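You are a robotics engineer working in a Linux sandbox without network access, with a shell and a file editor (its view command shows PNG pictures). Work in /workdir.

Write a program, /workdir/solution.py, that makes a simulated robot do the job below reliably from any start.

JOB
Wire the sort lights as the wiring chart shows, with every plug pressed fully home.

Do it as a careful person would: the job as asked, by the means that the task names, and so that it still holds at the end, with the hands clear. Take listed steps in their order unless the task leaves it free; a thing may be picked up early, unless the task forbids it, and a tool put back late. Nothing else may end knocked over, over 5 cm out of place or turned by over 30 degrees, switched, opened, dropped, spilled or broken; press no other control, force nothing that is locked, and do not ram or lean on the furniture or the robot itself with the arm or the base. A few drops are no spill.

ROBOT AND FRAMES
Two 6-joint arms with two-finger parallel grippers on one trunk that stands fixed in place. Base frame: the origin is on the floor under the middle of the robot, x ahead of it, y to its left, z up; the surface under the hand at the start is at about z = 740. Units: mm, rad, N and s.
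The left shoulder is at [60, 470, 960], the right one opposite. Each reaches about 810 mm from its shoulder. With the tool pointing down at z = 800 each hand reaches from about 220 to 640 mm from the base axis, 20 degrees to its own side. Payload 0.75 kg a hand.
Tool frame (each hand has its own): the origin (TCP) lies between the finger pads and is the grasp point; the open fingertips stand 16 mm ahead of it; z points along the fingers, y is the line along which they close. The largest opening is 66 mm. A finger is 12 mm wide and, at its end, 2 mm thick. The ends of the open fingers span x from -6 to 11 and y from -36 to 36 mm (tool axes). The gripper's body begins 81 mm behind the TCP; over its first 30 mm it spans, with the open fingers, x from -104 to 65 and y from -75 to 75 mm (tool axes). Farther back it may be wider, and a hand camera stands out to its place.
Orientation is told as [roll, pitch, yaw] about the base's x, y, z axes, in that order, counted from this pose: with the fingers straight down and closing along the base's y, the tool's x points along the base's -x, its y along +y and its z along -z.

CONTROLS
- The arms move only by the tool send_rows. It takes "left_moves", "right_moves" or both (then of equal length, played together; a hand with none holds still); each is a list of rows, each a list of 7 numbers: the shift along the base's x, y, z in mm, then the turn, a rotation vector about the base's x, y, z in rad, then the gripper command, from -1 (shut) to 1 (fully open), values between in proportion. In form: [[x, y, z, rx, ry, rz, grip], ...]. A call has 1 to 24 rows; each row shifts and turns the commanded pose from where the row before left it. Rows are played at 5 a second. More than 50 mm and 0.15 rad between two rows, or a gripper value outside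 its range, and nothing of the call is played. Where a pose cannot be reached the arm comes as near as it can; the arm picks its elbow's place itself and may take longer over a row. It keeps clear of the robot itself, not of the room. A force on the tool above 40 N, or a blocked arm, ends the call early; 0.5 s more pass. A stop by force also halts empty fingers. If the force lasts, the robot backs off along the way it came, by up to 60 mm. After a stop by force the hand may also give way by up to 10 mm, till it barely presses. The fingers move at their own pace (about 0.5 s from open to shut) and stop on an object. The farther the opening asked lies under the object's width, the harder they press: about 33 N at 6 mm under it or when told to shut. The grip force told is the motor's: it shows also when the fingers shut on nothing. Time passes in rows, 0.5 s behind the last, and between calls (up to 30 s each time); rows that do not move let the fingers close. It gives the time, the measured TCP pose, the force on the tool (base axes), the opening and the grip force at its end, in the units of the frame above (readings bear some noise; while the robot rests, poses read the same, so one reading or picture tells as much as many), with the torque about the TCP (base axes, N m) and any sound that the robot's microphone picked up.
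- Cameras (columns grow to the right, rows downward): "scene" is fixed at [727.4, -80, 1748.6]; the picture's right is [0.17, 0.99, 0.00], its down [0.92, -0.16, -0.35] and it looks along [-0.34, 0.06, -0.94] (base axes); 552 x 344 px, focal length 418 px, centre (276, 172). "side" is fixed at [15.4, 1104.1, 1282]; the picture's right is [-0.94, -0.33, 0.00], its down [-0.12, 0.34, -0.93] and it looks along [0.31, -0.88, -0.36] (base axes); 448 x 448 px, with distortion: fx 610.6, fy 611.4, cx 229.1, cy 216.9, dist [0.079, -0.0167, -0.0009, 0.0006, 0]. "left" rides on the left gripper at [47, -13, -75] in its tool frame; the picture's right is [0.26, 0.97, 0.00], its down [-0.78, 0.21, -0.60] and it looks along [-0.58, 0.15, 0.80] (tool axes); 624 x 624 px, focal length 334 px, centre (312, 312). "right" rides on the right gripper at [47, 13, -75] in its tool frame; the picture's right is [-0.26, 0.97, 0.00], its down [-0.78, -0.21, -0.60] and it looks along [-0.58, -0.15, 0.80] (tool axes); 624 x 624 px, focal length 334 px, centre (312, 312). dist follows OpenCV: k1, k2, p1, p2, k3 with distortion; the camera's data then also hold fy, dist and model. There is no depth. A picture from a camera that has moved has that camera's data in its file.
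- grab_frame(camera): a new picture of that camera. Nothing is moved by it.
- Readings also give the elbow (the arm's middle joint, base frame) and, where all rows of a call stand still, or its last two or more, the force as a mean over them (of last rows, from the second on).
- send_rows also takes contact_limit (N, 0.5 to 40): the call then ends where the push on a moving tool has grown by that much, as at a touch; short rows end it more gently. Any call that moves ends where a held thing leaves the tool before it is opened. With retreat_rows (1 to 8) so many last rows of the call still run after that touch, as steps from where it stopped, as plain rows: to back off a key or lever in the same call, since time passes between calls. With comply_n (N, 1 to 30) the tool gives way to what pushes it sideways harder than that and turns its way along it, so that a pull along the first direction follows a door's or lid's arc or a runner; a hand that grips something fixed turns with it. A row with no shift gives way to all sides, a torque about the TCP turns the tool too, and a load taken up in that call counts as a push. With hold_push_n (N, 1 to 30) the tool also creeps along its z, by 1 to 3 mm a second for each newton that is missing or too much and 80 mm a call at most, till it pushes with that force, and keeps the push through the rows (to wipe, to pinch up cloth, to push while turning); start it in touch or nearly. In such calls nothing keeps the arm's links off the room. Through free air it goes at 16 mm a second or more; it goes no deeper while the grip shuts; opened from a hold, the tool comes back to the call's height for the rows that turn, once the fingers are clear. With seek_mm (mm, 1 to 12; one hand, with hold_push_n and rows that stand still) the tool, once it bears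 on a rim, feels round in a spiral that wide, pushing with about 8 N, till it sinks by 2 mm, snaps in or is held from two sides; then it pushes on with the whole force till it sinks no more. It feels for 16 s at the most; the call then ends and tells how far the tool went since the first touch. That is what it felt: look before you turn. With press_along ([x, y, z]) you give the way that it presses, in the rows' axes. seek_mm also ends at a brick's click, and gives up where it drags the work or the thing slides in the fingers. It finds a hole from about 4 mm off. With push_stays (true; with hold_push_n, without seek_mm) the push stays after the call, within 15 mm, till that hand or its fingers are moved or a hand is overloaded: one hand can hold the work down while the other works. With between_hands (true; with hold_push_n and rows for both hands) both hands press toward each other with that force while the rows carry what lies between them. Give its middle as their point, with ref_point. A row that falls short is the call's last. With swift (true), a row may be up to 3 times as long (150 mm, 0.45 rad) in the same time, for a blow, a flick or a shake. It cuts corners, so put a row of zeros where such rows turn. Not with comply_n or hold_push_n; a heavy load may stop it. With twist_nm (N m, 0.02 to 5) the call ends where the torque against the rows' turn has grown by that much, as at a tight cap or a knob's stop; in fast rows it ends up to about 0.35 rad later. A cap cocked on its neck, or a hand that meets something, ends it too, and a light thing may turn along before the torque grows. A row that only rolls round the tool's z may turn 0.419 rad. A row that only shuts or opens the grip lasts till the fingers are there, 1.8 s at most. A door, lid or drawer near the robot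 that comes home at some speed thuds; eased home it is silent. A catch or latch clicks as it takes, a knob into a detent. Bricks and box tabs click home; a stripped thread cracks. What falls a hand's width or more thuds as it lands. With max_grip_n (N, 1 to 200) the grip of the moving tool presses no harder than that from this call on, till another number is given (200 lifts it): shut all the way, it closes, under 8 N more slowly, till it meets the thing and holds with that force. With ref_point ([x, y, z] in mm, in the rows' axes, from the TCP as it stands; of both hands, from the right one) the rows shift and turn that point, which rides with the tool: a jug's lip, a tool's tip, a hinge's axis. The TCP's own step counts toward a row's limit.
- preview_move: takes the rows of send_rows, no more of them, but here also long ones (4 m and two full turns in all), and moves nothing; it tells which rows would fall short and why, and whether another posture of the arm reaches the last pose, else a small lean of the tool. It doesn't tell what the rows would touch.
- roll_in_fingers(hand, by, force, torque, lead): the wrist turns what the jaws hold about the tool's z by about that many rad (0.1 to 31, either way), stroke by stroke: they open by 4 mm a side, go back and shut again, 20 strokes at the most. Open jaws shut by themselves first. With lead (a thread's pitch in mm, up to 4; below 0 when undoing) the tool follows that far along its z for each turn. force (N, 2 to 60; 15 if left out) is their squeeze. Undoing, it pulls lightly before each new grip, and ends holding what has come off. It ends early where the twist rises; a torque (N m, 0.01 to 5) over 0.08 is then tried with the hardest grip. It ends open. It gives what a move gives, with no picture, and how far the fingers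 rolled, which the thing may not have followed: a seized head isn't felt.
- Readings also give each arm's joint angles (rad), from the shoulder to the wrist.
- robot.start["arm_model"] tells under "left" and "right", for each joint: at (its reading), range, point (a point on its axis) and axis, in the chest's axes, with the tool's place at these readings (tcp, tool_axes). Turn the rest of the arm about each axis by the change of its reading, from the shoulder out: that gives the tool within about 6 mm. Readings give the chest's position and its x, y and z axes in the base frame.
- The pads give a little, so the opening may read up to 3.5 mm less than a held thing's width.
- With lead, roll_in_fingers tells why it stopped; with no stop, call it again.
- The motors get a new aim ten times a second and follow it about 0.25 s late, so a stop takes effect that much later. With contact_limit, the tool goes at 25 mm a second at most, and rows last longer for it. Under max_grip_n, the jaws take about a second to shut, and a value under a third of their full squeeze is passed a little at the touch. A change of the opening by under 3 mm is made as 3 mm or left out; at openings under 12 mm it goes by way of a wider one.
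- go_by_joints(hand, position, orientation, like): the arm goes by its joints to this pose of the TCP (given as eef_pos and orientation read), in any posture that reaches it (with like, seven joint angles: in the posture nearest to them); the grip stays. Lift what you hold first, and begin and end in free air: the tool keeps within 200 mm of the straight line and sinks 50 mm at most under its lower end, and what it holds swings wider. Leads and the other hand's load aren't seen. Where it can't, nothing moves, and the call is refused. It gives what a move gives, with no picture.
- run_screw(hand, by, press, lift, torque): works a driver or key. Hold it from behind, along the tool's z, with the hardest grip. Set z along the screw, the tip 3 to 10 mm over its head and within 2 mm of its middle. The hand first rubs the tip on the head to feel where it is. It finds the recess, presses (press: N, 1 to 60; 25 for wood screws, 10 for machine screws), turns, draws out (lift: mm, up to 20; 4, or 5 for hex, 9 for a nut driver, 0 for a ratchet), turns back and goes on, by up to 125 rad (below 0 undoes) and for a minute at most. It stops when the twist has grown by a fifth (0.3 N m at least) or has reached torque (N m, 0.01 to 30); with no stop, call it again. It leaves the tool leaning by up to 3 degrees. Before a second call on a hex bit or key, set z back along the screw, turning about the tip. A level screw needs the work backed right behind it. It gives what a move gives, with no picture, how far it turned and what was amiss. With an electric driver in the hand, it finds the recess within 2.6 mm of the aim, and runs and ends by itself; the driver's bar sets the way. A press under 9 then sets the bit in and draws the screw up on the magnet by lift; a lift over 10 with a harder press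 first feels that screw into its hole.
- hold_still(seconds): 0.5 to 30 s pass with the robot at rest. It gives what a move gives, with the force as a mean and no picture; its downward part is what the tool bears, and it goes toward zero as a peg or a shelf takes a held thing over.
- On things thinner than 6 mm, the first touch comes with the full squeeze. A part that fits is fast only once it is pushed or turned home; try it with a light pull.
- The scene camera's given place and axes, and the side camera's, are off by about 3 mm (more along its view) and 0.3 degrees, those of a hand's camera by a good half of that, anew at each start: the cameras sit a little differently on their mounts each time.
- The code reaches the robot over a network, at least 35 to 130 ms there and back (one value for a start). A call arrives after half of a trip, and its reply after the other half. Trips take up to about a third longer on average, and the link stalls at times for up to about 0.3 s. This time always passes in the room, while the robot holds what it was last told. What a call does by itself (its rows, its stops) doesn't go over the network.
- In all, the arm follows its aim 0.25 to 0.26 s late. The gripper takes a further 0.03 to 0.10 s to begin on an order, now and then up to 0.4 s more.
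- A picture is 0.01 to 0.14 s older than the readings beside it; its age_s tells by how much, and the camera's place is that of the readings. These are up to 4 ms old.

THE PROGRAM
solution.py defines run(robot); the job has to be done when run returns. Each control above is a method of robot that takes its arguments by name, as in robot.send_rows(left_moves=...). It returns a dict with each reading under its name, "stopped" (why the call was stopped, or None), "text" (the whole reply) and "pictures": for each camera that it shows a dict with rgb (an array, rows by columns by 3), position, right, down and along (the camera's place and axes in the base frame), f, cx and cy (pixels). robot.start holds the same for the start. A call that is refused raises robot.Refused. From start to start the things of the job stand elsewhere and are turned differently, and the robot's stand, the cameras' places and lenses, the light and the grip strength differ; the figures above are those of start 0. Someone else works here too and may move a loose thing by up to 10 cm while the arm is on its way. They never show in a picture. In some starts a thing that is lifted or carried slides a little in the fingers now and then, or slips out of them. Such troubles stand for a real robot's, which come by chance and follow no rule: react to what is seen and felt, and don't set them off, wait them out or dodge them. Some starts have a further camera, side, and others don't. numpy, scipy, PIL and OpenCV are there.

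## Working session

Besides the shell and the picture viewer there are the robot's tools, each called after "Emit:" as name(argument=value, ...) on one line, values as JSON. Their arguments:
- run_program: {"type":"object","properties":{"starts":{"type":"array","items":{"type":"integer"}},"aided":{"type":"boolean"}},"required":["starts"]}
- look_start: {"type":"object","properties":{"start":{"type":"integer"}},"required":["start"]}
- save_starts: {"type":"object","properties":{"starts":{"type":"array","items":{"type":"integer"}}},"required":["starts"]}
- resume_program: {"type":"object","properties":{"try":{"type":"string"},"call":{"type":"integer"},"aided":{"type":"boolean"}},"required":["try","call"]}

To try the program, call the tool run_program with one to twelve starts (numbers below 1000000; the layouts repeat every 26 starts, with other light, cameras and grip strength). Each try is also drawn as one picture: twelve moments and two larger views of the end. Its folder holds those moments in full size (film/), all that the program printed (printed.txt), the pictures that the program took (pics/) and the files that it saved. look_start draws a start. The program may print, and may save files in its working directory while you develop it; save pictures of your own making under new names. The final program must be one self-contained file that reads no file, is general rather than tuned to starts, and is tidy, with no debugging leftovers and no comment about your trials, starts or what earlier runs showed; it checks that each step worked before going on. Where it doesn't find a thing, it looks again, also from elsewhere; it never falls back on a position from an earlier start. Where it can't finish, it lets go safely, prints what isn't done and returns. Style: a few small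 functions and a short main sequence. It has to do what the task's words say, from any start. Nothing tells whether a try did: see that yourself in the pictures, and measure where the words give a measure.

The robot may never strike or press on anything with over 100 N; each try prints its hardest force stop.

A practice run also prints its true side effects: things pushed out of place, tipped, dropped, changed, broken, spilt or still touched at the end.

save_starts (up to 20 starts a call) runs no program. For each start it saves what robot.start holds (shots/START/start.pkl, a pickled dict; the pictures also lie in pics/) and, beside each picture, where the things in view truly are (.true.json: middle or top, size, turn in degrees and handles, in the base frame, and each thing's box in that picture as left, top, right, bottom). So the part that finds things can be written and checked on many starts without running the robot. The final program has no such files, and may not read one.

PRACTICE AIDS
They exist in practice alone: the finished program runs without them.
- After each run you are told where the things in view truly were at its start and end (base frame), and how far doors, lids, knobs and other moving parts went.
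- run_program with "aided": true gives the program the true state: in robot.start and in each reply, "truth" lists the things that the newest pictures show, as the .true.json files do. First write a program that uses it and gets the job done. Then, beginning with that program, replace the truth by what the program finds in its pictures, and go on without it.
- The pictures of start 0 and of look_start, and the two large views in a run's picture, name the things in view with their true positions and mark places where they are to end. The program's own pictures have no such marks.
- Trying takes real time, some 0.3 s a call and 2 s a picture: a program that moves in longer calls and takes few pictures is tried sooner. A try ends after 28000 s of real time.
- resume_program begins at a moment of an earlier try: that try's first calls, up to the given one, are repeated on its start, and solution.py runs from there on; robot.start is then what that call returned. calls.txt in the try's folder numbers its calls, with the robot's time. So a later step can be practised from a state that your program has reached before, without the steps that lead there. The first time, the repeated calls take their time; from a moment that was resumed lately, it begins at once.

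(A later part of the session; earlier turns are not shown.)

```bash
cd /workdir/dev && python3 k.py -c 2 -s 620 040_start133 4-7 && cat w_plug.py
```

```text
from w_eye import *

# ---------------------------------------------------------------------------------------------------------------------
# Seeing the plugs

# Length, width and thickness of each kind of plug's body, and of its metal shell.
BODY = {'link': (28.0, 17.0, 14.0), 'scanner': (30.0, 18.0, 13.0), 'power': (30.0, 13.0, 13.0)}
SHELL = {'link': (13.0, 11.7, 8.0), 'scanner': (9.0, 12.0, 4.5), 'power': (10.0, 5.5, 5.5)}
CORD = ((4, 3.2), (6, 2.9), (11, 2.2), (14, 2.2), (17, 2.2))  # distance behind the body, and radius there


class Plug:
    """The middle of a plug body's front face, and its axes: toward the tip, along its width, along its thickness."""

    def __init__(self, kind, place, axes, score=0.0, view=None):
        self.kind, self.place, self.axes, self.score, self.view = kind, place, axes, score, view

    def at(self, local):
        return self.place + local @ self.axes.T

    def moved(self, change):
        """The plug shifted, and turned about its middle, in its own axes."""
        pivot = -BODY[self.kind][0] / 2 * X
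        axes = self.axes @ rot(change[3:6])
        return Plug(self.kind, self.at(pivot + change[:3]) - axes @ pivot, axes, self.score, self.view)

    def carried(self, p, R):
        return Plug(self.kind, p + R @ self.place, R @ self.axes, self.score)

    def middle(self):
        return self.at(-BODY[self.kind][0] / 2 * X)

    def tip(self):
        return self.at(SHELL[self.kind][0] * X)

    def level_axes(self):
        return rot(np.arctan2(self.axes[1, 0], self.axes[0, 0]) * Z)

    def lowest(self):
        body = self.at((CORNERS - X) * BODY[self.kind] / 2 - 1.5 * CORNERS)
        shell = self.at((CORNERS + X) * SHELL[self.kind] / 2 - CORNERS)
        return min(body[:, 2].min() - 1.5, shell[:, 2].min() - 1)


def same_place(a, b, within):
    return np.linalg.norm((a.middle() - b.middle())[:2]) < within


def apart_from(plugs, others, within=15):
    """Those of these plugs that are at the place of none of the others."""
    return [plug for plug in plugs if not any(same_place(plug, other, within) for other in others)]


def bench_colour(view):
    logs = np.log(view.rgb[view.free > 0] + 6)
    return np.median(logs[(logs[:, 1] - logs[:, 0] > 0.12) & (logs[:, 1] > logs[:, 2] - 0.05)], 0)


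def lead_mask(view, kind):
    """How much each pixel looks like a lead of this kind; colours are taken against the bench's green."""
    if kind in view.masks:
        return view.masks[kind]
    red, green, blue = (np.log(blur(view.rgb, 0.8) + 6) - view.bench).transpose(2, 0, 1)
    warm, cold = red - green - 0.23, blue - green - 0.12
    orange = ramp(-cold / np.maximum(warm, 0.05), 0.35, 0.65)
    if kind == 'link':
        mask = ramp(warm, 0.08, 0.32) * orange
    elif kind == 'power':
        mask = ramp(warm, 0.2, 0.55) * (1 - orange)
    else:
        grey = ramp(warm + 0.6 * cold, -0.2, -0.08) * ramp(warm, 0.25, 0.1) * ramp(cold, 0.32, 0.18)
        mask = grey * ramp(green + 0.18 * view.axes[2, 2], 0.05, -0.2)  # faces seen from above are lit more brightly
    return view.masks.setdefault(kind, (mask * view.free).astype(np.float32))


def trace_cord(view, plug):
    """Pixels along the cord that leaves a plug, as far as it can be followed; it goes straight on at crossings."""
    mask, length = blur(lead_mask(view, plug.kind), 1.0), BODY[plug.kind][0]
    back, at = view.project(plug.at(np.outer([-length + 2, -length - 3], X)))
    step, heading, path = np.linalg.norm(at - back), np.arctan2(*(at - back)[::-1]), [at]
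    turns = np.linspace(-0.7, 0.7, 21)
    for _ in range(70):
        ways = step * np.c_[np.cos(heading + turns), np.sin(heading + turns)]
        support = sample(mask, path[-1] + ways[:, None] * np.arange(0.5, 2.6, 0.5)[:, None]).mean(1)
        best = np.argmax(support - 0.4 * turns ** 2)
        if support[best] < 0.2:
            break
        heading += turns[best]
        path.append(path[-1] + ways[best])


def cord_behind(view, plug):
    """The plug, turned end for end if a cord leaves only what was taken for its front."""
    turned = plug.moved(np.r_[0 * X, np.pi * Z])
    return turned if len(trace_cord(view, plug)) < 5 and len(trace_cord(view, turned)) > 11 else plug


def plug_pattern(kind, angle, pitch):
    """A filter for a body of the lead's colour with a cord behind it, and nothing such beside or before it."""
    length, width, thickness = BODY[kind]
    front = length / 2 + (7 if kind == 'scanner' else 0)
    a, b = np.meshgrid(*[np.arange(-22, 23) * pitch] * 2, indexing='ij')
    along, aside = a * np.cos(angle) + b * np.sin(angle), np.abs(b * np.cos(angle) - a * np.sin(angle))
    parts = ((1.0, (np.abs(along) < length / 2 - 1) & (aside < (width + thickness) / 4 - 1.5)),
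             (-0.7, (np.abs(along) < length / 2) & (aside > width / 2 + 3) & (aside < width / 2 + 9)),
             (-0.35, (along > front + 3) & (along < front + 13) & (aside < 4)),
             (-0.35, (along < -length / 2 - 4) & (along > -length / 2 - 12) & (aside > 6) & (aside < 11)),
             (0.35, (along < -length / 2 - 2) & (along > -length / 2 - 18) & (aside < 2.5)))
    return sum(weight * part / part.sum() for weight, part in parts).astype(np.float32)


def spot_plugs(view, kind, xs, ys):
    """The plugs of one kind that lie about level on this part of the bench."""
    z, length, angles = BENCH + 9, BODY[kind][0], np.radians(np.arange(0, 360, 10))
    mask, valid = view.from_above(lead_mask(view, kind) ** 2, xs, ys, z)
    scores = np.array([cv2.filter2D(mask, -1, plug_pattern(kind, angle, xs[1] - xs[0])) for angle in angles])
    best, found = scores.max(0) * cv2.erode(valid.astype(np.uint8), np.ones((19, 19))), []
    while best.max() > 0.92 and len(found) < 12:
        i, j = np.unravel_index(best.argmax(), best.shape)
        axes = rot(angles[scores[:, i, j].argmax()] * Z)
        place = np.array([xs[i], ys[j], z]) + axes[:, 0] * length / 2
        found.append(cord_behind(view, Plug(kind, place, axes, float(best[i, j]), view)))
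        for x, y, _ in found[-1].at(np.outer([-10, -length, -length - 12], X)):
            best[np.hypot(*np.meshgrid(xs - x, ys - y, indexing='ij')) < 13] = 0
    return found


def box_outline(view, plug, corners, radius):
    """Points (in the plug's axes), picture normals and radii on the outline of a rounded box; and its hull."""
    pixels = view.project(plug.at(corners))
    hull = cv2.convexHull(pixels.astype(np.float32), returnPoints=False).ravel()
    found = []
    for i, j in zip(hull, np.roll(hull, 1)):
        along = pixels[j] - pixels[i]
        if np.linalg.norm(along) > 5:
            normal = unit(along[::-1] * [-1, 1])
            normal *= np.sign(normal @ (pixels[i] - pixels.mean(0)))
            shares = np.linspace(0.06, 0.94, int(np.clip(np.linalg.norm(along) / 4, 3, 14)))
            found += [(corners[i] + t * (corners[j] - corners[i]), normal, radius) for t in shares]
    return found, pixels[hull].astype(np.float32)


def outline(view, plug):
    """Outline points, normals and radii of body, cord and shell, and which of them belong to the shell."""
    def unhidden(parts):
        margin = 1.6 * view.f / np.linalg.norm(plug.place - view.place) + 2
        return [part for part in parts
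                if cv2.pointPolygonTest(hull, view.project(plug.at(part[0])).tolist(), True) < -margin]

    body, shell = np.array(BODY[plug.kind]), np.array(SHELL[plug.kind])
    found, hull = box_outline(view, plug, (CORNERS - X) * body / 2 - 1.6 * CORNERS, 1.6)
    ends = view.project(plug.at(np.array([0 * X, -body[0] * X])))
    normal = unit((ends[1] - ends[0])[::-1] * [-1, 1] + 1e-6)
    found += unhidden((-(body[0] + back) * X, k * normal, radius) for back, radius in CORD for k in (1, -1))
    if plug.kind == 'power':
        metal = [(ahead * X, k * normal, shell[1] / 2) for ahead in np.linspace(2, 8, 5) for k in (1, -1)]
    else:
        metal = box_outline(view, plug, (CORNERS + X) * (shell - 1.5 * X) / 2 - 0.2 * CORNERS, 0.2)[0]
        metal = [part for part in metal if abs(part[1] @ normal) > 0.7]
    points, normals, radii = map(np.array, zip(*found, *unhidden(metal)))
    return points, normals, radii, np.arange(len(points)) >= len(found)


class Silhouette:
    """A plug's outline in one view, and the edges that the picture has near it."""

    def __init__(self, view, plug):
        self.view, self.scale = view, view.f / np.linalg.norm(plug.place - view.place)
        self.mask, self.colour = -blur(lead_mask(view, plug.kind), 0.7), blur(np.sqrt(view.rgb), 0.7)

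    def pixels(self, plug, sway):
        points = plug.at(self.points)
        radii = self.radii * self.view.f / np.linalg.norm(points - self.view.place, axis=1)
        return self.view.project(points) + self.normals * radii[:, None] + sway

    def search(self, plug, sway, span):
        """Find the edges of the lead's colour within span mm; with no span, any edge that is very near."""
        self.points, self.normals, self.radii, metal = outline(self.view, plug)
        pixels = self.pixels(plug, sway)
        if span:
            shift, strength = find_edges(self.view, self.mask, pixels, self.normals, max(round(span * self.scale), 3))
            self.trust = ramp(strength, 0, 0.15) ** 2 * ~metal
        else:
            shift, strength = find_edges(self.view, self.colour, pixels, self.normals, 2.5, True)
            self.trust = ramp(strength, 0, 0.5) ** 2
        self.edges = pixels + shift[:, None] * self.normals
        self.width = np.full(len(shift), max(span * self.scale / 3, 0.6))

    def misfit(self, plug, sway):
        return np.sum((self.pixels(plug, sway) - self.edges) * self.normals, 1)


def fit_plug(views, start, doubts):
    """Fit a plug's outline to its pictures, of which all but the last may sway a little; the last gives the score.

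    doubts(plug) tells how far a pose goes against what is known besides, in standard deviations.
    """
    def misfit(x):
        plug, pairs = start.moved(x), list(zip(shapes, x[6:].reshape(-1, 2)))
        sways = [sway / (shape.scale * (0.01 if shape is shapes[-1] else 1.5)) for shape, sway in pairs]
        return np.concatenate([shape.misfit(plug, sway) for shape, sway in pairs] + [doubts(plug)] + sways)

    shapes, x = [Silhouette(view, start) for view in views], np.zeros(6 + 2 * len(views))
    damping = np.diag(np.r_[[0.01] * 3, [10] * 3, np.zeros(len(x) - 6)])
    for span in (5.0, 4.0, 3.0, 2.0, 1.4, 0.0, 0.0):
        for shape, sway in zip(shapes, x[6:].reshape(-1, 2)):
            shape.search(start.moved(x), sway, span)
        trust, width = np.concatenate([(shape.trust, shape.width) for shape in shapes], 1)
        miss, J = slopes(misfit, x, 1e-3)
        step = np.zeros(len(x))
        for _ in range(4):
            left = (miss + J @ step)[:len(trust)]
            weight = np.r_[trust / (1 + (left / width) ** 2) / (1.5 * width) ** 2, np.ones(len(miss) - len(trust))]
            step = -np.linalg.solve(J.T @ (J * weight[:, None]) + damping, J.T @ (weight * miss))
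        x = x + step
    plug, agreement = start.moved(x), np.sqrt(trust) * np.exp(-(left / 0.9) ** 2)
    plug.score = float(agreement[-len(shapes[-1].trust):].mean() - 0.003 * np.sum(np.square(doubts(plug))))
    plug.view = views[-1]
    return plug


def fit_lying(views, seen):
    """The full pose of a plug that rests on the bench: flat or on its side, level or with its tip down."""
    def doubts(plug):
        return [(plug.lowest() - BENCH) / 2.0, plug.axes[2, 0] / 0.3, plug.axes[2, 1] * plug.axes[2, 2] / 0.2]

    sight, fits = unit(seen.middle() - views[0].place), []
    rolls = (0.0,) if seen.kind == 'power' else (0.0, np.pi / 2)
    backs = (0, 6) if seen.kind == 'scanner' else (0,)  # the shell of a grey plug may have been taken for its body
    for roll, pitch, back in itertools.product(rolls, (0.0, 0.35), backs):
        start = Plug(seen.kind, 0 * X, seen.level_axes() @ rot(pitch * Y) @ rot(roll * X))
        start.place = seen.middle() - start.middle() - back * seen.axes[:, 0]
        start.place = start.place + sight * (BENCH - start.lowest()) / sight[2]
        fits.append(fit_plug(views, start, doubts))
    LOG('  lying', *[f'{p.score:.2f} {p.middle()[2]:.0f} {describe(p).round()}' for p in fits])  # DEV
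    return max(fits, key=lambda plug: plug.score - 0.05 * abs(plug.axes[2, 1]))


def fit_near(view, expected, spread, starts):
    """The pose of a plug that is expected here; spread is in its own axes, starts are changes to try from."""
    def doubts(plug):
        return np.r_[(plug.middle() - expected.middle()) @ expected.axes, turn_of(expected.axes.T @ plug.axes)] / spread

    return max((fit_plug([view], expected.moved(np.array(start, float)), doubts) for start in starts), key=SCORE)


def describe(plug):  # DEV
    return np.degrees([np.arctan2(plug.axes[1, 0], plug.axes[0, 0]), -np.arcsin(plug.axes[2, 0]), np.arctan2(plug.axes[2, 1], plug.axes[2, 2])])  # DEV
```

View /workdir/dev/a.png

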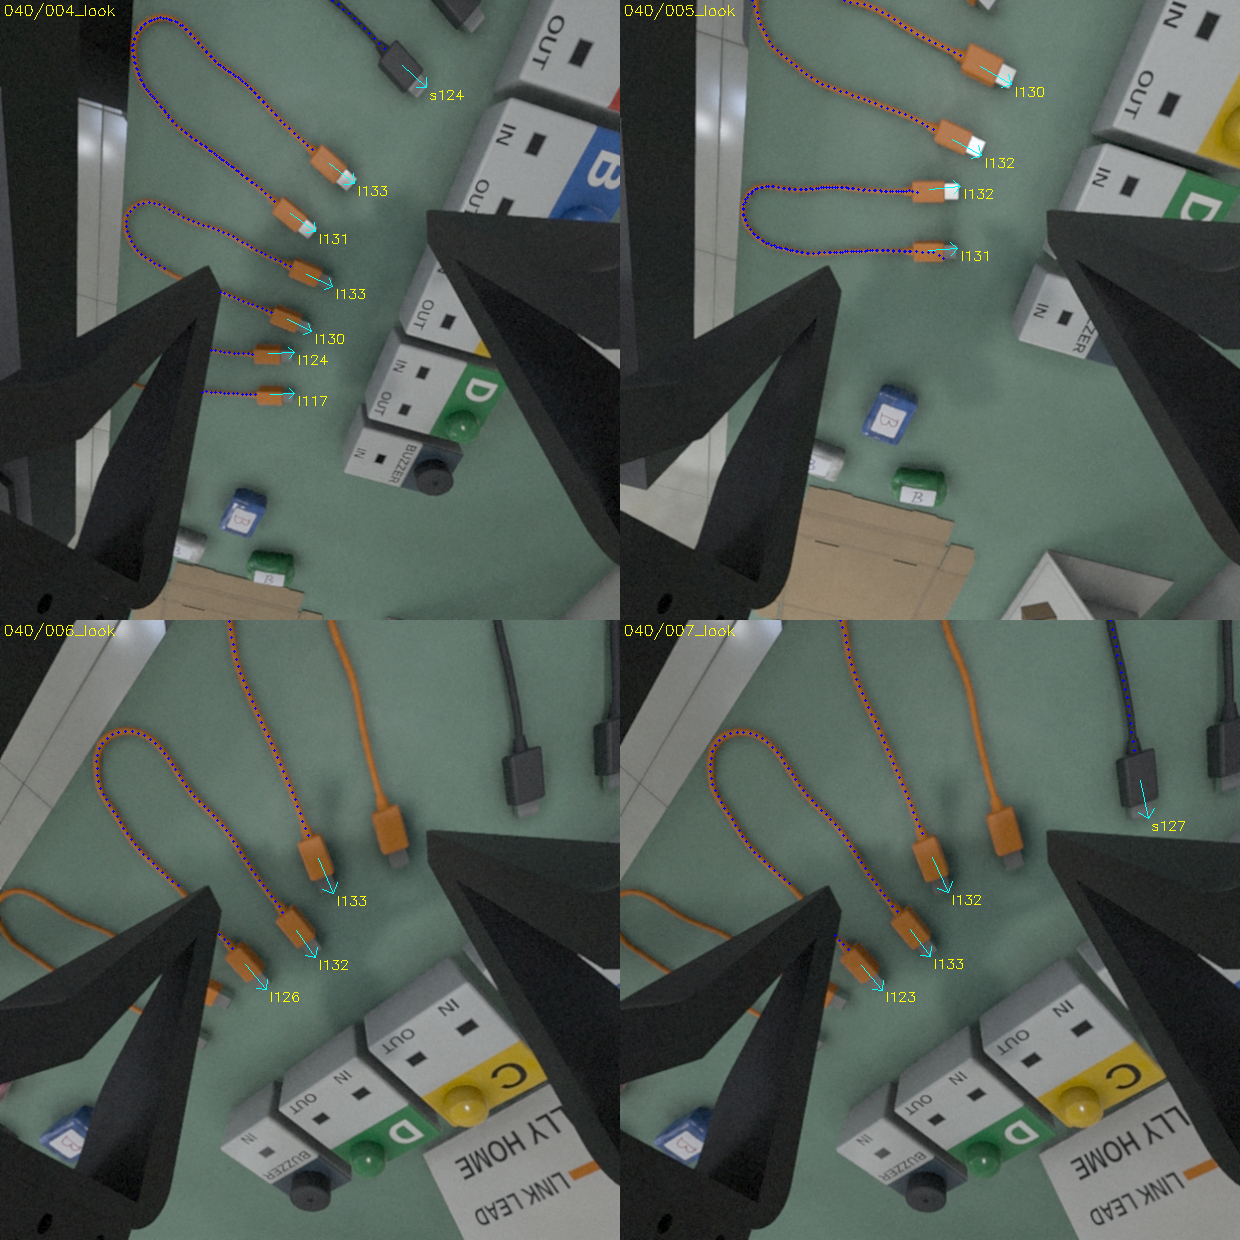

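```bash
cd /workdir && grep -an "SEATED B OUT" runs/040_start134/log.txt | head -2; awk '/SEATED B OUT 123/{f=1} f{print; n++} n>75{exit}' runs/040_start134/log.txt | cut -c1-220
```

```text
120:SEATED B OUT 123.20
3266:SEATED B OUT 2747.00
SEATED B OUT 123.20
CHECK 93 step 123.20
jump right [356.8 -108.1 923.9] [1.08 0.43 1.48 -0.49 1.27 -1.37] [0.001 -0.006 0.004 0.002 0.002 0.002] 126.50
  row 43 75 0.30 [0.111 0.074 -0.233] [0.014 0.132 -0.025]
KEEP 12 look
look [401.3 -131.2 747.0] 0.94 ('l', 362, -40, 10, 1.32) ('l', 407, -233, 0, 1.32) ('l', 383, -76, -160, 1.14) ('l', 368, -91, 10, 1.1)
  merits (np.float64(-8.0), -1) (np.float64(-6.0), 0) (np.float64(2.9), 1) (np.float64(-8.0), -1) least 1.50
  lying 0.77 748 [-163.   -0.   -6.] 0.85 751 [-165.   14.   -7.] 0.77 750 [-163.    2.   96.] 0.78 751 [-165.   11.   95.]
PLAN ['C IN'] right 60 [381.7 -76.6 750.9] [-164.7 14.3 -6.5] 0.85 0.03 [0.84 1.00 0.97 0.12 1.41 0.54] 0.54
jump right [402.6 -70.9 853.8] [0.82 0.92 0.80 0.11 1.65 0.56] [-0.002 -0.000 0.006 0.003 -0.001 -0.003] 130.80
follow right 2 [397.9 -72.2 797.4] [0.83 0.97 0.90 0.11 1.51 0.55] [-0.002 0.009 -0.003 -0.002 -0.002 -0.002] 131.90
  row 22 31 0.54 [-0.40 -0.21 -0.43] [-0.079 0.084 -0.033]
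  lying 0.59 748 [-162.    5.    4.] 0.60 748 [-162.    4.    3.] 0.44 756 [-162.   16.   92.] 0.50 758 [-161.   18.   90.]
  lying 0.57 745 [-162.    8.    2.] 0.62 745 [-163.   -1.   -1.] 0.65 750 [-162.   -4.   84.] 0.54 758 [-160.   19.   89.]
  lying 0.22 748 [-152.   -1.   11.] 0.31 751 [-163.    7.  -13.] 0.20 748 [-154.    2.   90.] 0.18 748 [-154.    2.   91.]
KEEP 13 near
near 0.62 [379.6 -81.0 744.9] [-162.5 -1.0 -1.2] was [381.7 -76.6 750.9] [-164.7 14.3 -6.5]
follow right 3 [394.8 -76.2 777.9] [0.82 1.04 0.85 0.13 1.55 0.50] [-0.001 0.006 -0.003 -0.000 0.001 0.001] 133.50
follow right 2 [391.7 -77.2 768.4] [0.82 1.04 0.88 0.13 1.52 0.50] [-0.002 0.004 -0.005 0.001 0.006 -0.003] 134.50
  settle [1.50 -0.70 2.44]
  settle [0.09 -0.70 0.64]
follow right 3 [387.9 -78.4 755.6] [0.83 1.05 0.91 0.13 1.48 0.49] [-0.001 -0.002 0.004 0.001 0.002 -0.000] 136.40
picked 16.10 32.70 [17.4 1.7 17.2] 72 -0.06 71.72
CARRY C IN 0 None 
follow right 3 [390.7 -79.1 815.4] [0.82 0.96 0.88 0.13 1.61 0.51] [0.002 0.003 0.003 -0.005 -0.000 0.005] 138.70
HEARD heard: thud
follow right 15 [545.6 -75.3 840.5] [0.94 0.89 1.41 -1.79 0.90 2.29] [0.000 -0.004 0.006 0.008 -0.005 -0.006] 143.20
CHECK 106 hover 143.20
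  row 38 77 1.46 [0.01 -0.09 0.55] [0.015 -0.269 -0.009]
KEEP 14 held
held 0.38 [11.6 -1.4 -0.1] [1.8 15.9 -1.4]
socket C IN [-0.09 0.13 -0.78] [0.008 -0.211 -0.007]
follow right 3 [555.4 -75.8 839.0] [0.88 0.84 1.32 -1.33 0.71 1.81] [0.002 0.003 0.007 -0.014 0.005 0.012] 144.90
follow right 2 [555.4 -75.8 833.0] [0.88 0.85 1.31 -1.35 0.71 1.82] [-0.004 -0.001 -0.006 0.011 0.003 -0.009] 145.90
  settle [1.54 -0.89 3.38]
  settle [2.32 -0.13 2.57]
  settle [1.44 -0.40 1.18]
  settle [0.06 -1.17 -0.10]
  settle [0.66 -0.18 0.29]
  probe [0.000 0.000 0.000] 6 [0.83 0.48 -1.30] [0.48 0.00 -0.26] [2.0, 2.1, 9.1] False
  probe [0.000 0.000 0.000] 11 [0.44 -0.53 -4.46] [0.83 0.32 -0.48] [-0.2, -1.6, 14.4] False
  probe [0.000 0.000 0.000] 14 [0.8 -0.3 -5.5] [1.08 0.52 -0.63] [0.7, 1.3, 17.2] False
  probe [0.000 0.000 0.000] 17 [1.4 0.1 -6.0] [1.89 0.86 -1.05] [0.9, -2.2, 22.7] False
  probe [0.000 0.000 0.000] 19 [1.5 -0.0 -6.1] [2.00 0.94 -1.15] [-1.3, -3.2, 24.0] False
  row 82 120 0.70 [0.37 0.06 -0.34] [-0.029 -0.153 -0.025]
socket C IN [-0.49 0.03 -0.01] [-0.020 -0.120 -0.011]
KEEP 15 stand
standing C IN 0.29 0.78 [-0.63 0.50 -0.62] [-1.81 -1.12 -1.42]
CHECK 123 back 158.80
jump right [528.8 -75.9 848.7] [0.92 0.76 1.40 -1.31 0.73 1.85] [0.001 -0.001 0.007 -0.000 0.001 0.004] 160.00
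follow right 4 [549.1 -75.5 834.1] [0.89 0.83 1.33 -1.30 0.71 1.82] [0.003 -0.002 0.012 0.001 0.002 0.007] 161.40
  settle [-2.65 -1.57 1.76]
  settle [0.90 0.44 0.48]
  settle [1.51 -0.47 -1.82]
  settle [1.07 -1.18 -2.72]
  settle [0.24 -1.05 -2.73]
  settle [-0.45 0.37 -1.61]
  back 7 [-3.8 -0.6 -12.7] [-1.0, 0.0, 6.6] 7.70 False
  back 13 [-4.4 0.1 -12.9] [-2.4, -2.7, 20.6] 7.70 False
  back 18 [-4.7 0.6 -13.0] [-3.8, -3.9, 28.0] 7.70 False
TROUBLE in press stopped in row 2 (right hand): the force on the tool passed its limit at 40 N (the readings are from after the stop); the commanded pose is now the measured one
  row 98 147 0.39 [0.299 -0.034 -0.208] [0.019 -0.112 -0.012]
socket C IN [-0.38 0.04 -0.06] [0.018 -0.092 -0.010]
KEEP 16 stand
standing C IN 0.25 0.28 [0.05 -0.51 0.49] [0.111 0.154 -0.239]
jump right [466.9 -74.9 876.3] [1.04 0.63 1.59 -1.34 0.83 1.97] [-0.002 0.002 -0.001 0.005 -0.002 -0.005] 174.70
  row 126 176 0.23 [0.10 0.34 -0.12] [-0.049 -0.048 0.004]
socket C IN [-0.159 -0.216 -0.025] [-0.038 -0.037 0.015]
KEEP 17 stand
standing C IN 0.21 0.42 [0.44 -0.20 -0.84] [0.75 0.83 0.18]
TROUBLE the plug has not stayed in C IN
WORK FREE right
  creep [414.7 -182.4 1010.0] [415.0 -178.0 1020.5] [3.6, 8.1, 0.1] 183.40
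CHECK 144 step 183.40
jump right [356.6 -97.2 929.2] [0.93 0.40 1.45 -0.06 1.21 0.43] [0.001 -0.002 0.003 -0.002 0.006 -0.003] 185.60
  row 167 210 0.69 [0.072 -0.044 -0.072] [-0.087 0.179 0.064]
```

```bash
cd /workdir && cat dev/w_arm.py
```

```text
"""Wire the sort lights: put the seven leads into the sockets that the chart names, and press every plug home.

The arms are soft and their readings are off, so the program first learns their errors from pictures of the row of
units, and refines them with every later picture. For each socket it then finds a plug by its colour and outline,
takes it by its sides, measures it in the fingers, feels it into the hole and presses on its back till it snaps.
At the end it looks at every plug again. Units are mm, rad and N, unless degrees are named.
"""
import contextlib
import copy
import itertools
from collections import namedtuple
from operator import attrgetter, itemgetter

import cv2
import numpy as np
from scipy.ndimage import map_coordinates
from scipy.spatial.transform import Rotation
from devlog import *  # DEV

X, Y, Z = np.eye(3)
CORNERS = np.array(list(itertools.product((-1, 1), repeat=3)), float)
COST, SCORE = itemgetter(0), attrgetter('score')


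class Trouble(Exception):
    """A step did not work, and has to be made anew."""


class Lost(Trouble):
    """A plug is found nowhere on the open bench."""


class Caught(Exception):
    """A hand cannot be got free without force, so that the job has to be left."""


MISHAPS = Trouble, ValueError, IndexError, cv2.error  # the last three come of a picture that makes no sense


def rot(vector):
    return cv2.Rodrigues(np.asarray(vector, float))[0]


def turn_of(R):
    return Rotation.from_matrix(R).as_rotvec()


def unit(vector):
    return vector / np.linalg.norm(vector)


def ramp(value, low, high):
    """0 at low, 1 at high, and in proportion between them."""
    return np.clip((value - low) / (high - low), 0, 1)


def slopes(function, x, step):
    """A function's value at x, and its Jacobian there."""
    base, steps = function(x), np.broadcast_to(step, len(x))
    return base, np.transpose([(function(x + h * e) - base) / h for e, h in zip(np.eye(len(x)), steps)])


# ---------------------------------------------------------------------------------------------------------------------
# The arms

DOWN = np.diag([-1.0, 1.0, -1.0])
UPPER_ARM, FOREARM, HAND = np.array([59.55, 0.0, 300.0]), 300.0, 199.7
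LIMITS = np.array([[-3.05, -1.81, 0.04, -3.05, -1.83, -3.05], [3.05, 1.22, 3.10, 3.05, 2.19, 3.05]])
STIFFNESS = np.array([175, 200, 300, 40, 80, 16.0])  # N m per rad
LEAD_LOW = np.array([-0.002, -0.044, -0.012, -0.004, -0.002, -0.005])  # aim less angle, while a joint turns back
LEAD_HIGH = np.array([0.002, -0.006, 0.003, 0.003, 0.006, 0.003])  # the same, while it turns on


def tool_axes(yaw=0.0, tilt=0.0, roll=0.0):
    """Fingers down, leant forward by tilt, turned by yaw and rolled about themselves (degrees)."""
    yaw, tilt, roll = np.radians([yaw, tilt, roll])
    return rot(yaw * Z) @ rot(-tilt * Y) @ DOWN @ rot(roll * Z)


def shoulder(sign):
    return np.array([60.0, -470.0 * sign, 960.0])


def parking_place(sign):
    return np.array([360.0, -440.0 * sign, 1010.0])


def forward(sign, q):
    """Tool place, tool axes and Jacobian of an arm; sign is -1 for the left one."""
    R, at, axes, points = np.eye(3), shoulder(sign), [], []
    links = 0 * Z, UPPER_ARM, FOREARM * Z, 0 * Z, 0 * Z, HAND * Z
    for angle, axis, link in zip(q, (sign * Z, Y, Y, sign * Z, Y, sign * Z), links):
        axes.append(R @ axis)
        points.append(at)
        R = R @ rot(axis * angle)
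        at = at + R @ link
    return at, R, np.vstack([np.cross(axes, at - np.array(points)).T, np.transpose(axes)])


def inverse(sign, p, R):
    """The two elbow-up postures for a tool pose, or none if it is out of reach."""
    wrist = p - HAND * R[:, 2] - shoulder(sign)
    upper, reach = np.linalg.norm(UPPER_ARM), np.linalg.norm(wrist)
    bend = (reach ** 2 - upper ** 2 - FOREARM ** 2) / (2 * upper * FOREARM)
    if abs(bend) > 0.985:
        return []
    bend, slant, heading = np.arccos(bend), np.arctan2(UPPER_ARM[0], UPPER_ARM[2]), np.arctan2(wrist[1], wrist[0])
    lift = np.arctan2(np.hypot(wrist[0], wrist[1]), wrist[2])
    lift = lift - np.arctan2(FOREARM * np.sin(bend), upper + FOREARM * np.cos(bend)) - slant
    M = (rot(heading * Z) @ rot((lift + bend + slant) * Y)).T @ R
    return [np.array([sign * heading, lift, bend + slant, sign * np.arctan2(k * M[1, 2], k * M[0, 2]),
                      k * np.arccos(np.clip(M[2, 2], -1, 1)), sign * np.arctan2(k * M[2, 1], -k * M[2, 0])])
            for k in (1, -1)]


class Arm:
    """An arm that is moved in true coordinates; its soft joints are led by what their friction and weight take."""

    def __init__(self, robot, side):
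        self.robot, self.side, self.sign = robot, side, -1 if side == 'left' else 1
        self.offsets, self.shift = np.zeros(6), np.zeros(3)
        self.grip, self.aim, self.snapped, self.hindered = 1.0, None, False, False
        self.take(robot.start)

    def take(self, reply):
        """Note the readings of a reply, and whether a plug was heard to snap in."""
        self.reply = reply
        self.q = np.delete(reply[self.side + '_joint angles'], 2)
        self.opening, self.force = reply[self.side + '_opening'], np.linalg.norm(reply[self.side + '_force'])
        sounds = [line for line in reply.get('text', '').split('\n') if line.startswith('heard')]
        [LOG('HEARD', line) for line in sounds]  # DEV
        self.snapped |= any('snap' in sound or 'click' in sound for sound in sounds)

    def hindrance(self, why):
        """Note that the arm was kept from its aim, and give the trouble to raise."""
        self.aim, self.hindered = None, True
        return Trouble(why)

    def forward(self, q):
        p, R, J = forward(self.sign, q + self.offsets)
        return p + self.shift, R, J

    def pose(self):
        p, R, _ = self.forward(self.q)
        return p + self.reply[self.side + '_eef_pos'] - forward(self.sign, self.q)[0], R

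    def distance_to(self, q):
        return np.linalg.norm(self.pose()[0] - self.forward(q)[0])

    def postures(self, p, R):
        found = [q - self.offsets for q in inverse(self.sign, p - self.shift, R)]
        return [q for q in found if np.all((q > LIMITS[0] + 0.04) & (q < LIMITS[1] - 0.04))]

    def solve(self, p, R, near):
        return min(self.postures(p, R), key=lambda q: np.abs(q - near).sum(), default=None)

    def straight(self, q, p, R, step=25.0):
        """Postures along a straight line from posture q to a pose; None if the wrist would have to flip."""
        a, A, _ = self.forward(q)
        shift, turn, path = p - a, turn_of(R @ A.T), [q]
        count = int(max(np.linalg.norm(shift) / step, np.linalg.norm(turn) / 0.1)) + 1
        for t in np.arange(1, count + 1) / count:
            path.append(self.solve(a + t * shift, rot(t * turn) @ A, path[-1]))
            if path[-1] is None or np.abs(path[-1] - path[-2]).max() > 0.6:
                return None
        return path[1:]

    def swing(self, q, goal, hump=0.0):
        """Postures that turn the wrist's joints evenly while the tool goes straight, or over a hump, to the goal."""
        a, b, path = self.forward(q)[0], self.forward(goal)[0], []
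        count = int(max(np.linalg.norm(b - a) / 28, np.abs(goal - q).max() / 0.13)) + 1
        for t in np.arange(1, count + 1) / count:
            between, wanted = q + t * (goal - q), a + t * (b - a) + hump * np.sin(np.pi * t) * Z
            for _ in range(3):
                p, _, J = self.forward(between)
                between[:3] += np.linalg.solve(J[:3, :3].T @ J[:3, :3] + 3000 * np.eye(3), J[:3, :3].T @ (wanted - p))
                between[2] = max(between[2], 0.5)
            path.append(between)
        return path[:-1] + [goal]

    def jump(self, q):
        """Go to a posture by the joints; False if the robot refuses."""
        aim = q + np.where(q > self.q, LEAD_HIGH, LEAD_LOW)
        p, R, _ = forward(self.sign, aim)
        try:
            self.take(self.robot.go_by_joints(hand=self.side, position=p.tolist(), like=np.insert(aim, 2, 0).tolist(),
                                              orientation=Rotation.from_matrix(R @ DOWN).as_euler('xyz').tolist()))
        except self.robot.Refused:
            LOG('REFUSED', self.side, self.q, q, self.forward(q)[0])  # DEV
            return False
        LOG('jump', self.side, self.forward(q)[0], q, self.q - q, self.reply['time_s'])  # DEV
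        if self.reply['stopped']:
            raise self.hindrance(self.reply['stopped'])
        self.aim = aim
        return True

    def send(self, rows, **options):
        moves = {self.side + '_moves': [[*map(float, row), self.grip] for row in rows]}
        try:
            self.take(self.robot.send_rows(**moves, **options))
        except self.robot.Refused as refusal:
            self.aim = None
            raise Trouble(str(refusal)) from refusal
        if self.reply['stopped']:
            raise self.hindrance(self.reply['stopped'])

    def play(self, aims):
        """Send the rows that lead the joints' aim through these angles."""
        poses, rows = [forward(self.sign, q) for q in [self.aim, *aims]], []
        for (a, A, _), (b, B, _) in zip(poses, poses[1:]):
            row = np.r_[b - a, turn_of(B @ A.T)]
            parts = int(max(np.linalg.norm(row[:3]) / 49, np.linalg.norm(row[3:]) / 0.148)) + 1
            rows += [row / parts] * parts
        for i in range(0, len(rows), 24):
            self.send(rows[i:i + 24])
        self.aim = aims[-1]

    def guess_aim(self):
        if self.aim is None:
            self.aim = self.q + (LEAD_LOW + LEAD_HIGH) / 2

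    def follow(self, path):
        """Go through these postures by rows; the aim is forgotten if the arm ends far from the last."""
        self.guess_aim()
        aims, lead = [], np.clip(self.aim - self.q, LEAD_LOW, LEAD_HIGH)
        for a, b in zip([self.q, *path], path):
            lead = np.where(b - a > 2e-4, LEAD_HIGH, np.where(b - a < -2e-4, LEAD_LOW, lead))
            aims.append(b + lead)
        self.play(aims)
        if self.distance_to(path[-1]) > 11:
            self.aim = None
        LOG('follow', self.side, len(path), self.forward(path[-1])[0], path[-1], self.q - path[-1], self.reply['time_s'])  # DEV

    def travel(self, path):
        """Go along a path in free air; by the joints, piece by piece, where the wrist is nearly straight."""
        bends = np.array([self.q, *path])[:, 4]
        if self.aim is not None and (bends.min() > 0.25 or bends.max() < -0.25):
            self.follow(path)
        else:
            for piece in np.array_split(np.array(path), len(path) // 7 + 1):
                if not self.jump(piece[-1]):
                    self.follow(piece)
        if self.aim is None or np.abs(self.q - path[-1]).max() > 0.25:
            self.jump(path[-1])
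        if self.distance_to(path[-1]) > 30:
            raise self.hindrance('the arm has not arrived')

    def line(self, p, R, step=20.0):
        """Go straight to a pose, in rows of about this length."""
        path = self.straight(self.q, p, R, step)
        if path is None:
            raise Trouble('the hand has no straight way')
        if self.aim is not None or not self.jump(path[-1]):
            self.follow(path)
        if self.aim is None:
            raise self.hindrance('the arm has not arrived')

    def back_off(self, back, up):
        """Draw the hand upward and, as far as its reach allows, back along its fingers, whatever it was last told."""
        p, R = self.pose()
        shifts = [up * Z - share * back * R[:, 2] for share in (1, 0.6, 0.3, 0)]
        shift = next((shift for shift in shifts if any(q[2] > 0.5 for q in self.postures(p + shift, R))), shifts[-1])
        self.aim = None
        self.send([np.r_[shift, 0 * Z] / 3] * 3)

    def creep(self, p, R):
        """Go slowly toward a pose, but not against a resistance; tells whether the way was free."""
        a, A = self.pose()
        self.aim = None
        try:
            self.send([np.r_[p - a, turn_of(R @ A.T)] / 24] * 24, contact_limit=22)
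        except Trouble:
            LOG('  creep stopped', p, self.pose()[0], self.reply[self.side + '_force'], self.reply['stopped'])  # DEV
            return False
        LOG('  creep', p, self.pose()[0], self.reply[self.side + '_force'], self.reply['time_s'])  # DEV
        return True

    def set_opening(self, opening):
        self.grip = max(opening / 33.0 - 1.0, -1.0)
        self.send([np.zeros(6)])

    def nudge(self, point, goal, R):
        """One small correction that brings a point (in tool axes) to the goal; it stirs only joints that need it."""
        a, A = self.pose()
        J, weight = self.forward(self.q)[2], np.array([1, 1, 0.5, 60, 60, 60])
        J[:3] += np.cross(J[3:].T, A @ point).T
        J, error = J * weight[:, None], np.r_[goal - a - A @ point, turn_of(R @ A.T)] * weight
        need, lead = np.linalg.solve(J.T @ J + 300 * np.eye(6), J.T @ error), self.aim - self.q
        lead = np.where(need > 0, np.clip(lead, LEAD_HIGH - 0.002, LEAD_HIGH + 0.012),
                        np.clip(lead, LEAD_LOW - 0.012, LEAD_LOW + 0.002))
        stirred = np.abs(need) > [0.0007, 0.002, 0.002, 0.003, 0.002, 0.004]
        self.play([np.where(stirred, self.q + need + lead, self.aim + 0.5 * need)])

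    def settle(self, point, goal, R, within, tries=8):
        """Correct till a point (in tool axes) is this near to the goal, seen from above."""
        for _ in range(tries):
            a, A = self.pose()
            error = a + A @ point - goal
            LOG('  settle', error)  # DEV
            if np.linalg.norm(error[:2]) < within and error[2] < 1.5:
                return
            self.nudge(point, goal + np.clip(error[2], -2, 0) * Z, R)

    def push(self, point, force, aside=0 * X):
        """Bear down, or pull up, with this force at a point (in tool axes), and lean aside with that one."""
        self.guess_aim()
        _, R, J = self.forward(self.q)
        way, load = np.linalg.lstsq(J, np.r_[-Z, 0 * Z], rcond=1e-4)[0] * np.sign(force), aside - force * Z
        lead = (LEAD_LOW + LEAD_HIGH) / 2 + (LEAD_HIGH - LEAD_LOW) / 2 * np.tanh(way / 5e-4)
        aim = self.q + lead + J.T @ np.r_[load, np.cross(R @ point, load)] / 1000 / STIFFNESS
        self.play([(self.aim + aim) / 2, aim])
```

```bash
cd /workdir/dev && python3 k.py -c 3 -s 520 040_start134 12-20
```

```text
(no output)
```

View /workdir/dev/a.png

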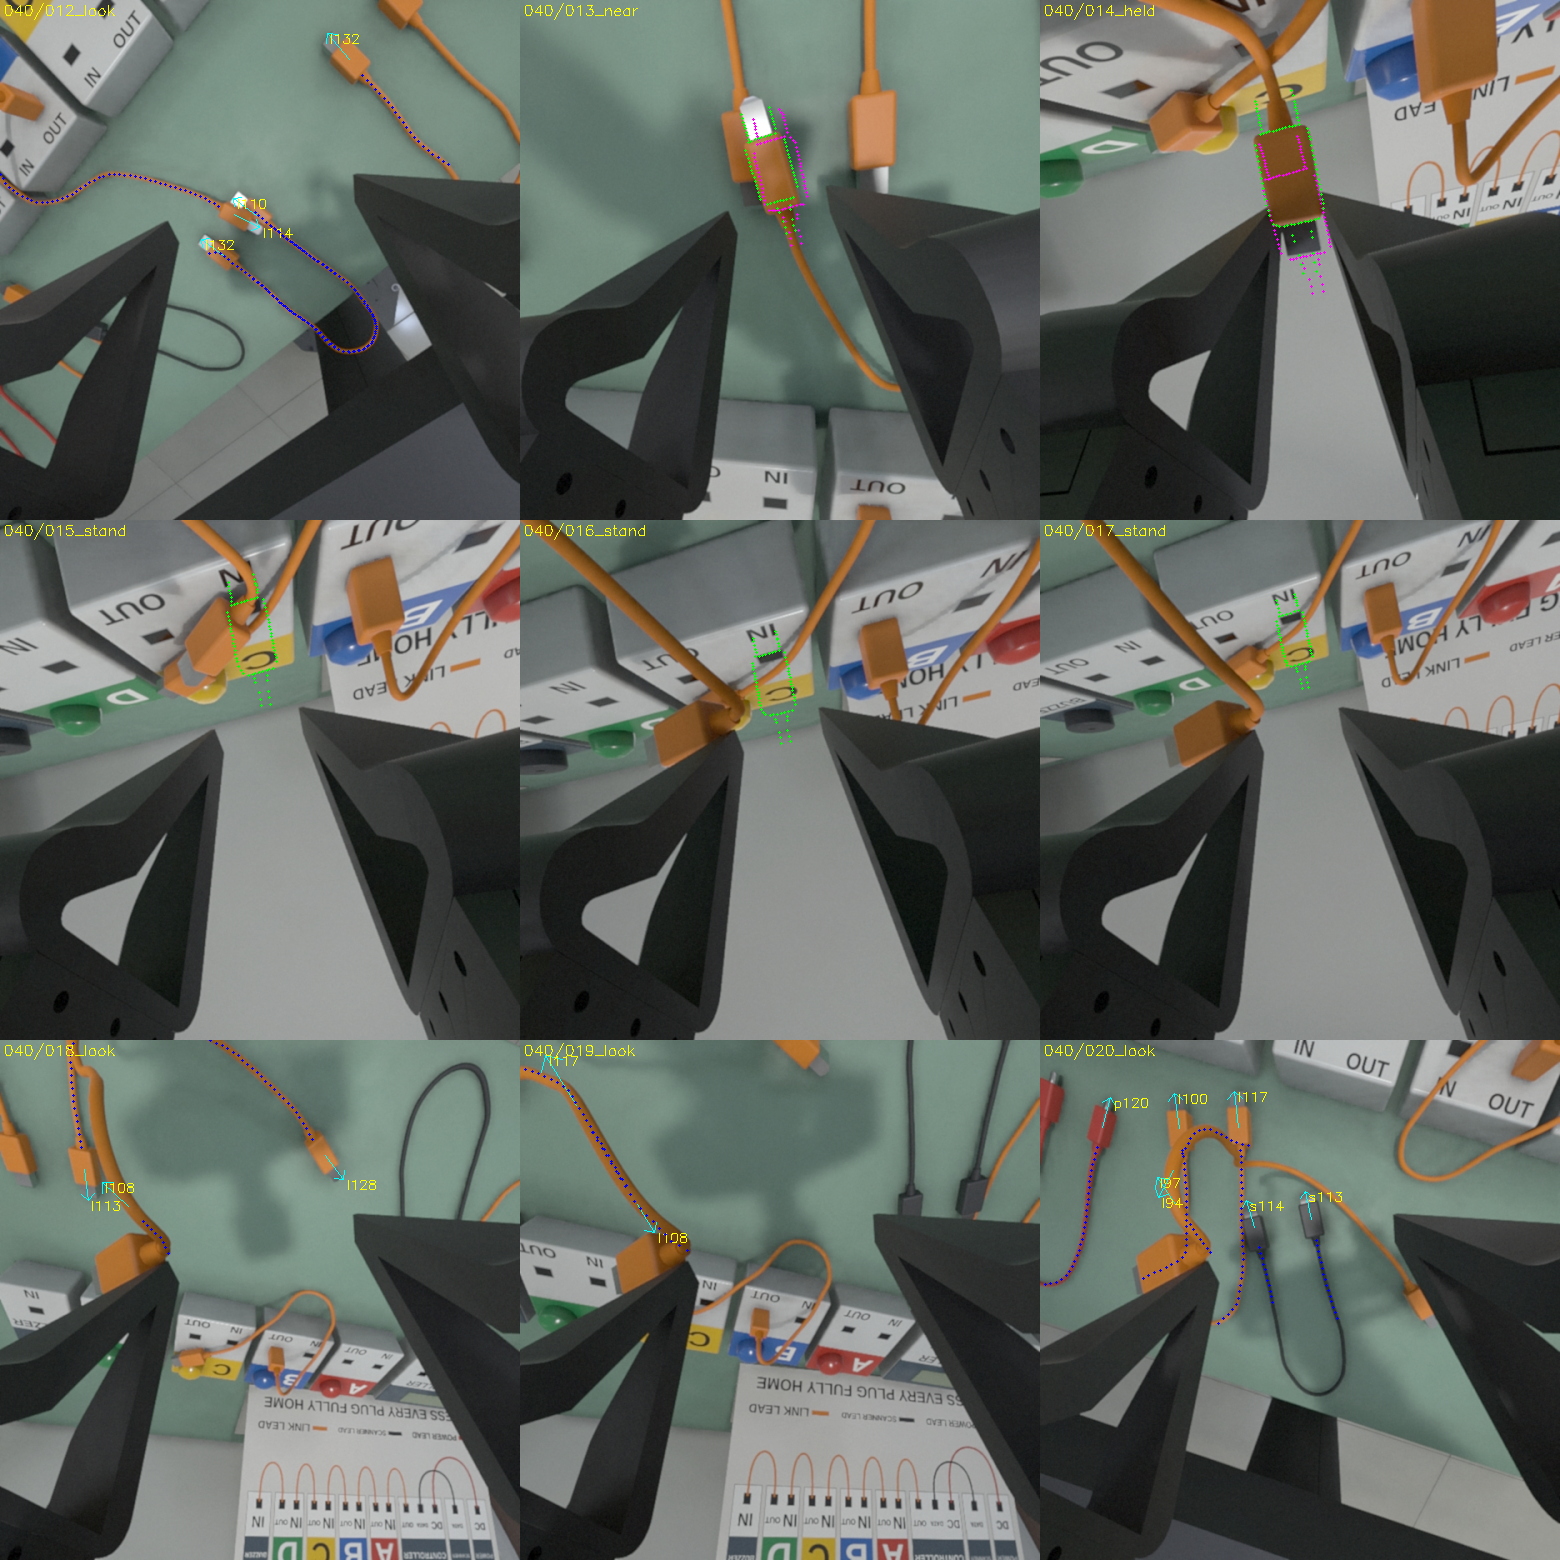

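```bash
cd /workdir && cat dev/t_land.py; head -60 runs/040_start134/log.txt | grep -a "look \|PLAN\|CARRY\|DRAW\|creep" | cut -c1-250; awk '/DRAW/{f=1} f{print; n++} n>8{exit}' runs/040_start134/log.txt | cut -c1-200
```

```text
import glob,re,sys,numpy as np
for grp in sys.argv[1:]:
    rows=[]
    for f in sorted(sum([glob.glob(f'/workdir/runs/{a}*/log.txt') for a in grp.split(',')],[])):
        land=None; plan=None
        for l in open(f,errors='ignore'):
            m=re.match(r'CARRY (\w+ \w+) \S+ \[(\S+) (\S+) 740',l)
            if m: land=(m[1],float(m[2])+215,float(m[3])); n=0; plan=None
            if l.startswith('  merits') and land: n+=1
            m=re.match(r"PLAN \['[^,]*'\] \w+ \d+ \[(.*?)\] \[(.*?)\]",l)
            if m and land:
                p=list(map(float,m[1].split())); d=list(map(float,m[2].split()))
                plan=[f[14:-8],land[0],land[1]-p[0],p[1]-land[2],(d[0])%360-180,d[1],d[2],n,'?']; rows.append(plan); land=None
            if plan and plan[-1]=='?' and l.startswith(('TROUBLE','SEATED')): plan[-1]=l[:6]
    a=np.array([r[2:8] for r in rows])
    print(grp,len(rows),'ok %.2f'%np.mean([r[-1]=='SEATED' for r in rows]))
    for i,k in enumerate(('before','dy','head','pitch','roll','looks')): print('  ',k,np.percentile(a[:,i] if i in(0,1,5) else abs(a[:,i]),[5,25,50,75,90,97]).round(0))
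    if len(rows)<40:
        for r in rows: print(r[0],r[1],*np.round(r[2:8]).astype(int),r[8])
look [421.5 462.8 740.0] 0.94 ('l', 425, 397, -10, 1.32) ('l', 433, 448, -10, 1.31) ('p', 463, 340, -10, 1.29)
look [422.4 292.8 740.0] 0.94 ('l', 469, 218, 20, 1.32) ('l', 425, 398, -10, 1.32) ('l', 484, 167, 20, 1.3) ('l', 430, 450, -10, 1.26) ('p', 463, 339, -10, 1.31) ('p', 455, 288, -10, 1.3)
look [422.4 122.8 740.0] 0.94 ('l', 486, 169, 20, 1.33) ('l', 471, 219, 20, 1.32) ('s', 430, 87, 30, 1.18) ('s', 405, 133, 30, 1.08) ('p', 451, 289, -10, 1.29) ('p', 462, 340, -10, 1.25)
look [422.5 -47.2 740.0] 0.96 ('l', 427, 2, 10, 1.33) ('l', 364, -40, 10, 1.32) ('l', 434, -49, 10, 1.32) ('l', 368, -91, 10, 1.3) ('l', 407, -235, 0, 1.29)
look [422.4 -217.2 740.0] 0.96 ('l', 406, -235, 0, 1.33) ('l', 410, -288, 0, 1.32)
look [400.6 -23.2 749.0] 0.96 ('l', 437, -47, 10, 1.33) ('l', 428, 4, 10, 1.32) ('l', 362, -40, 10, 1.3) ('l', 371, -91, 10, 1.29)
PLAN ['B OUT', 'C IN'] right 56 [435.3 -48.7 747.9] [9.3 -2.0 -3.8] 0.83 0.00 [1.03 0.80 1.54 -1.00 0.58 -1.48] 0.00
DRAW 0 0
  creep [357.3 -57.9 1210.0] [358.6 -51.2 1230.6] [-3.6, -11.3, -9.3] 82.70
KEEP 8 dbg
jump right [350.2 -80.7 1263.2] [1.24 0.13 1.03 -0.84 1.37 -1.28] [-0.002 -0.006 -0.004 0.007 0.009 -0.008] 84.20
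jump right [343.2 -105.9 1262.5] [1.25 0.00 1.22 -0.91 1.30 -0.51] [-0.001 -0.010 0.000 0.003 0.003 -0.006] 85.60
jump right [336.2 -131.0 1220.1] [1.26 -0.11 1.50 -0.98 1.23 0.26] [0.002 -0.011 0.001 0.000 0.007 -0.002] 86.90
jump right [329.3 -156.1 1137.3] [1.27 -0.16 1.81 -1.06 1.16 1.03] [-0.001 -0.012 -0.005 0.009 0.008 -0.006] 88.20
jump right [322.3 -181.2 1030.0] [1.27 -0.10 2.08 -1.13 1.10 1.81] [0.004 -0.004 -0.002 0.007 0.005 -0.006] 89.50
follow right 2 [322.3 -181.2 980.0] [1.27 -0.01 2.17 -1.22 1.02 1.99] [0.006 -0.010 0.013 0.005 0.006 0.011] 90.50
```

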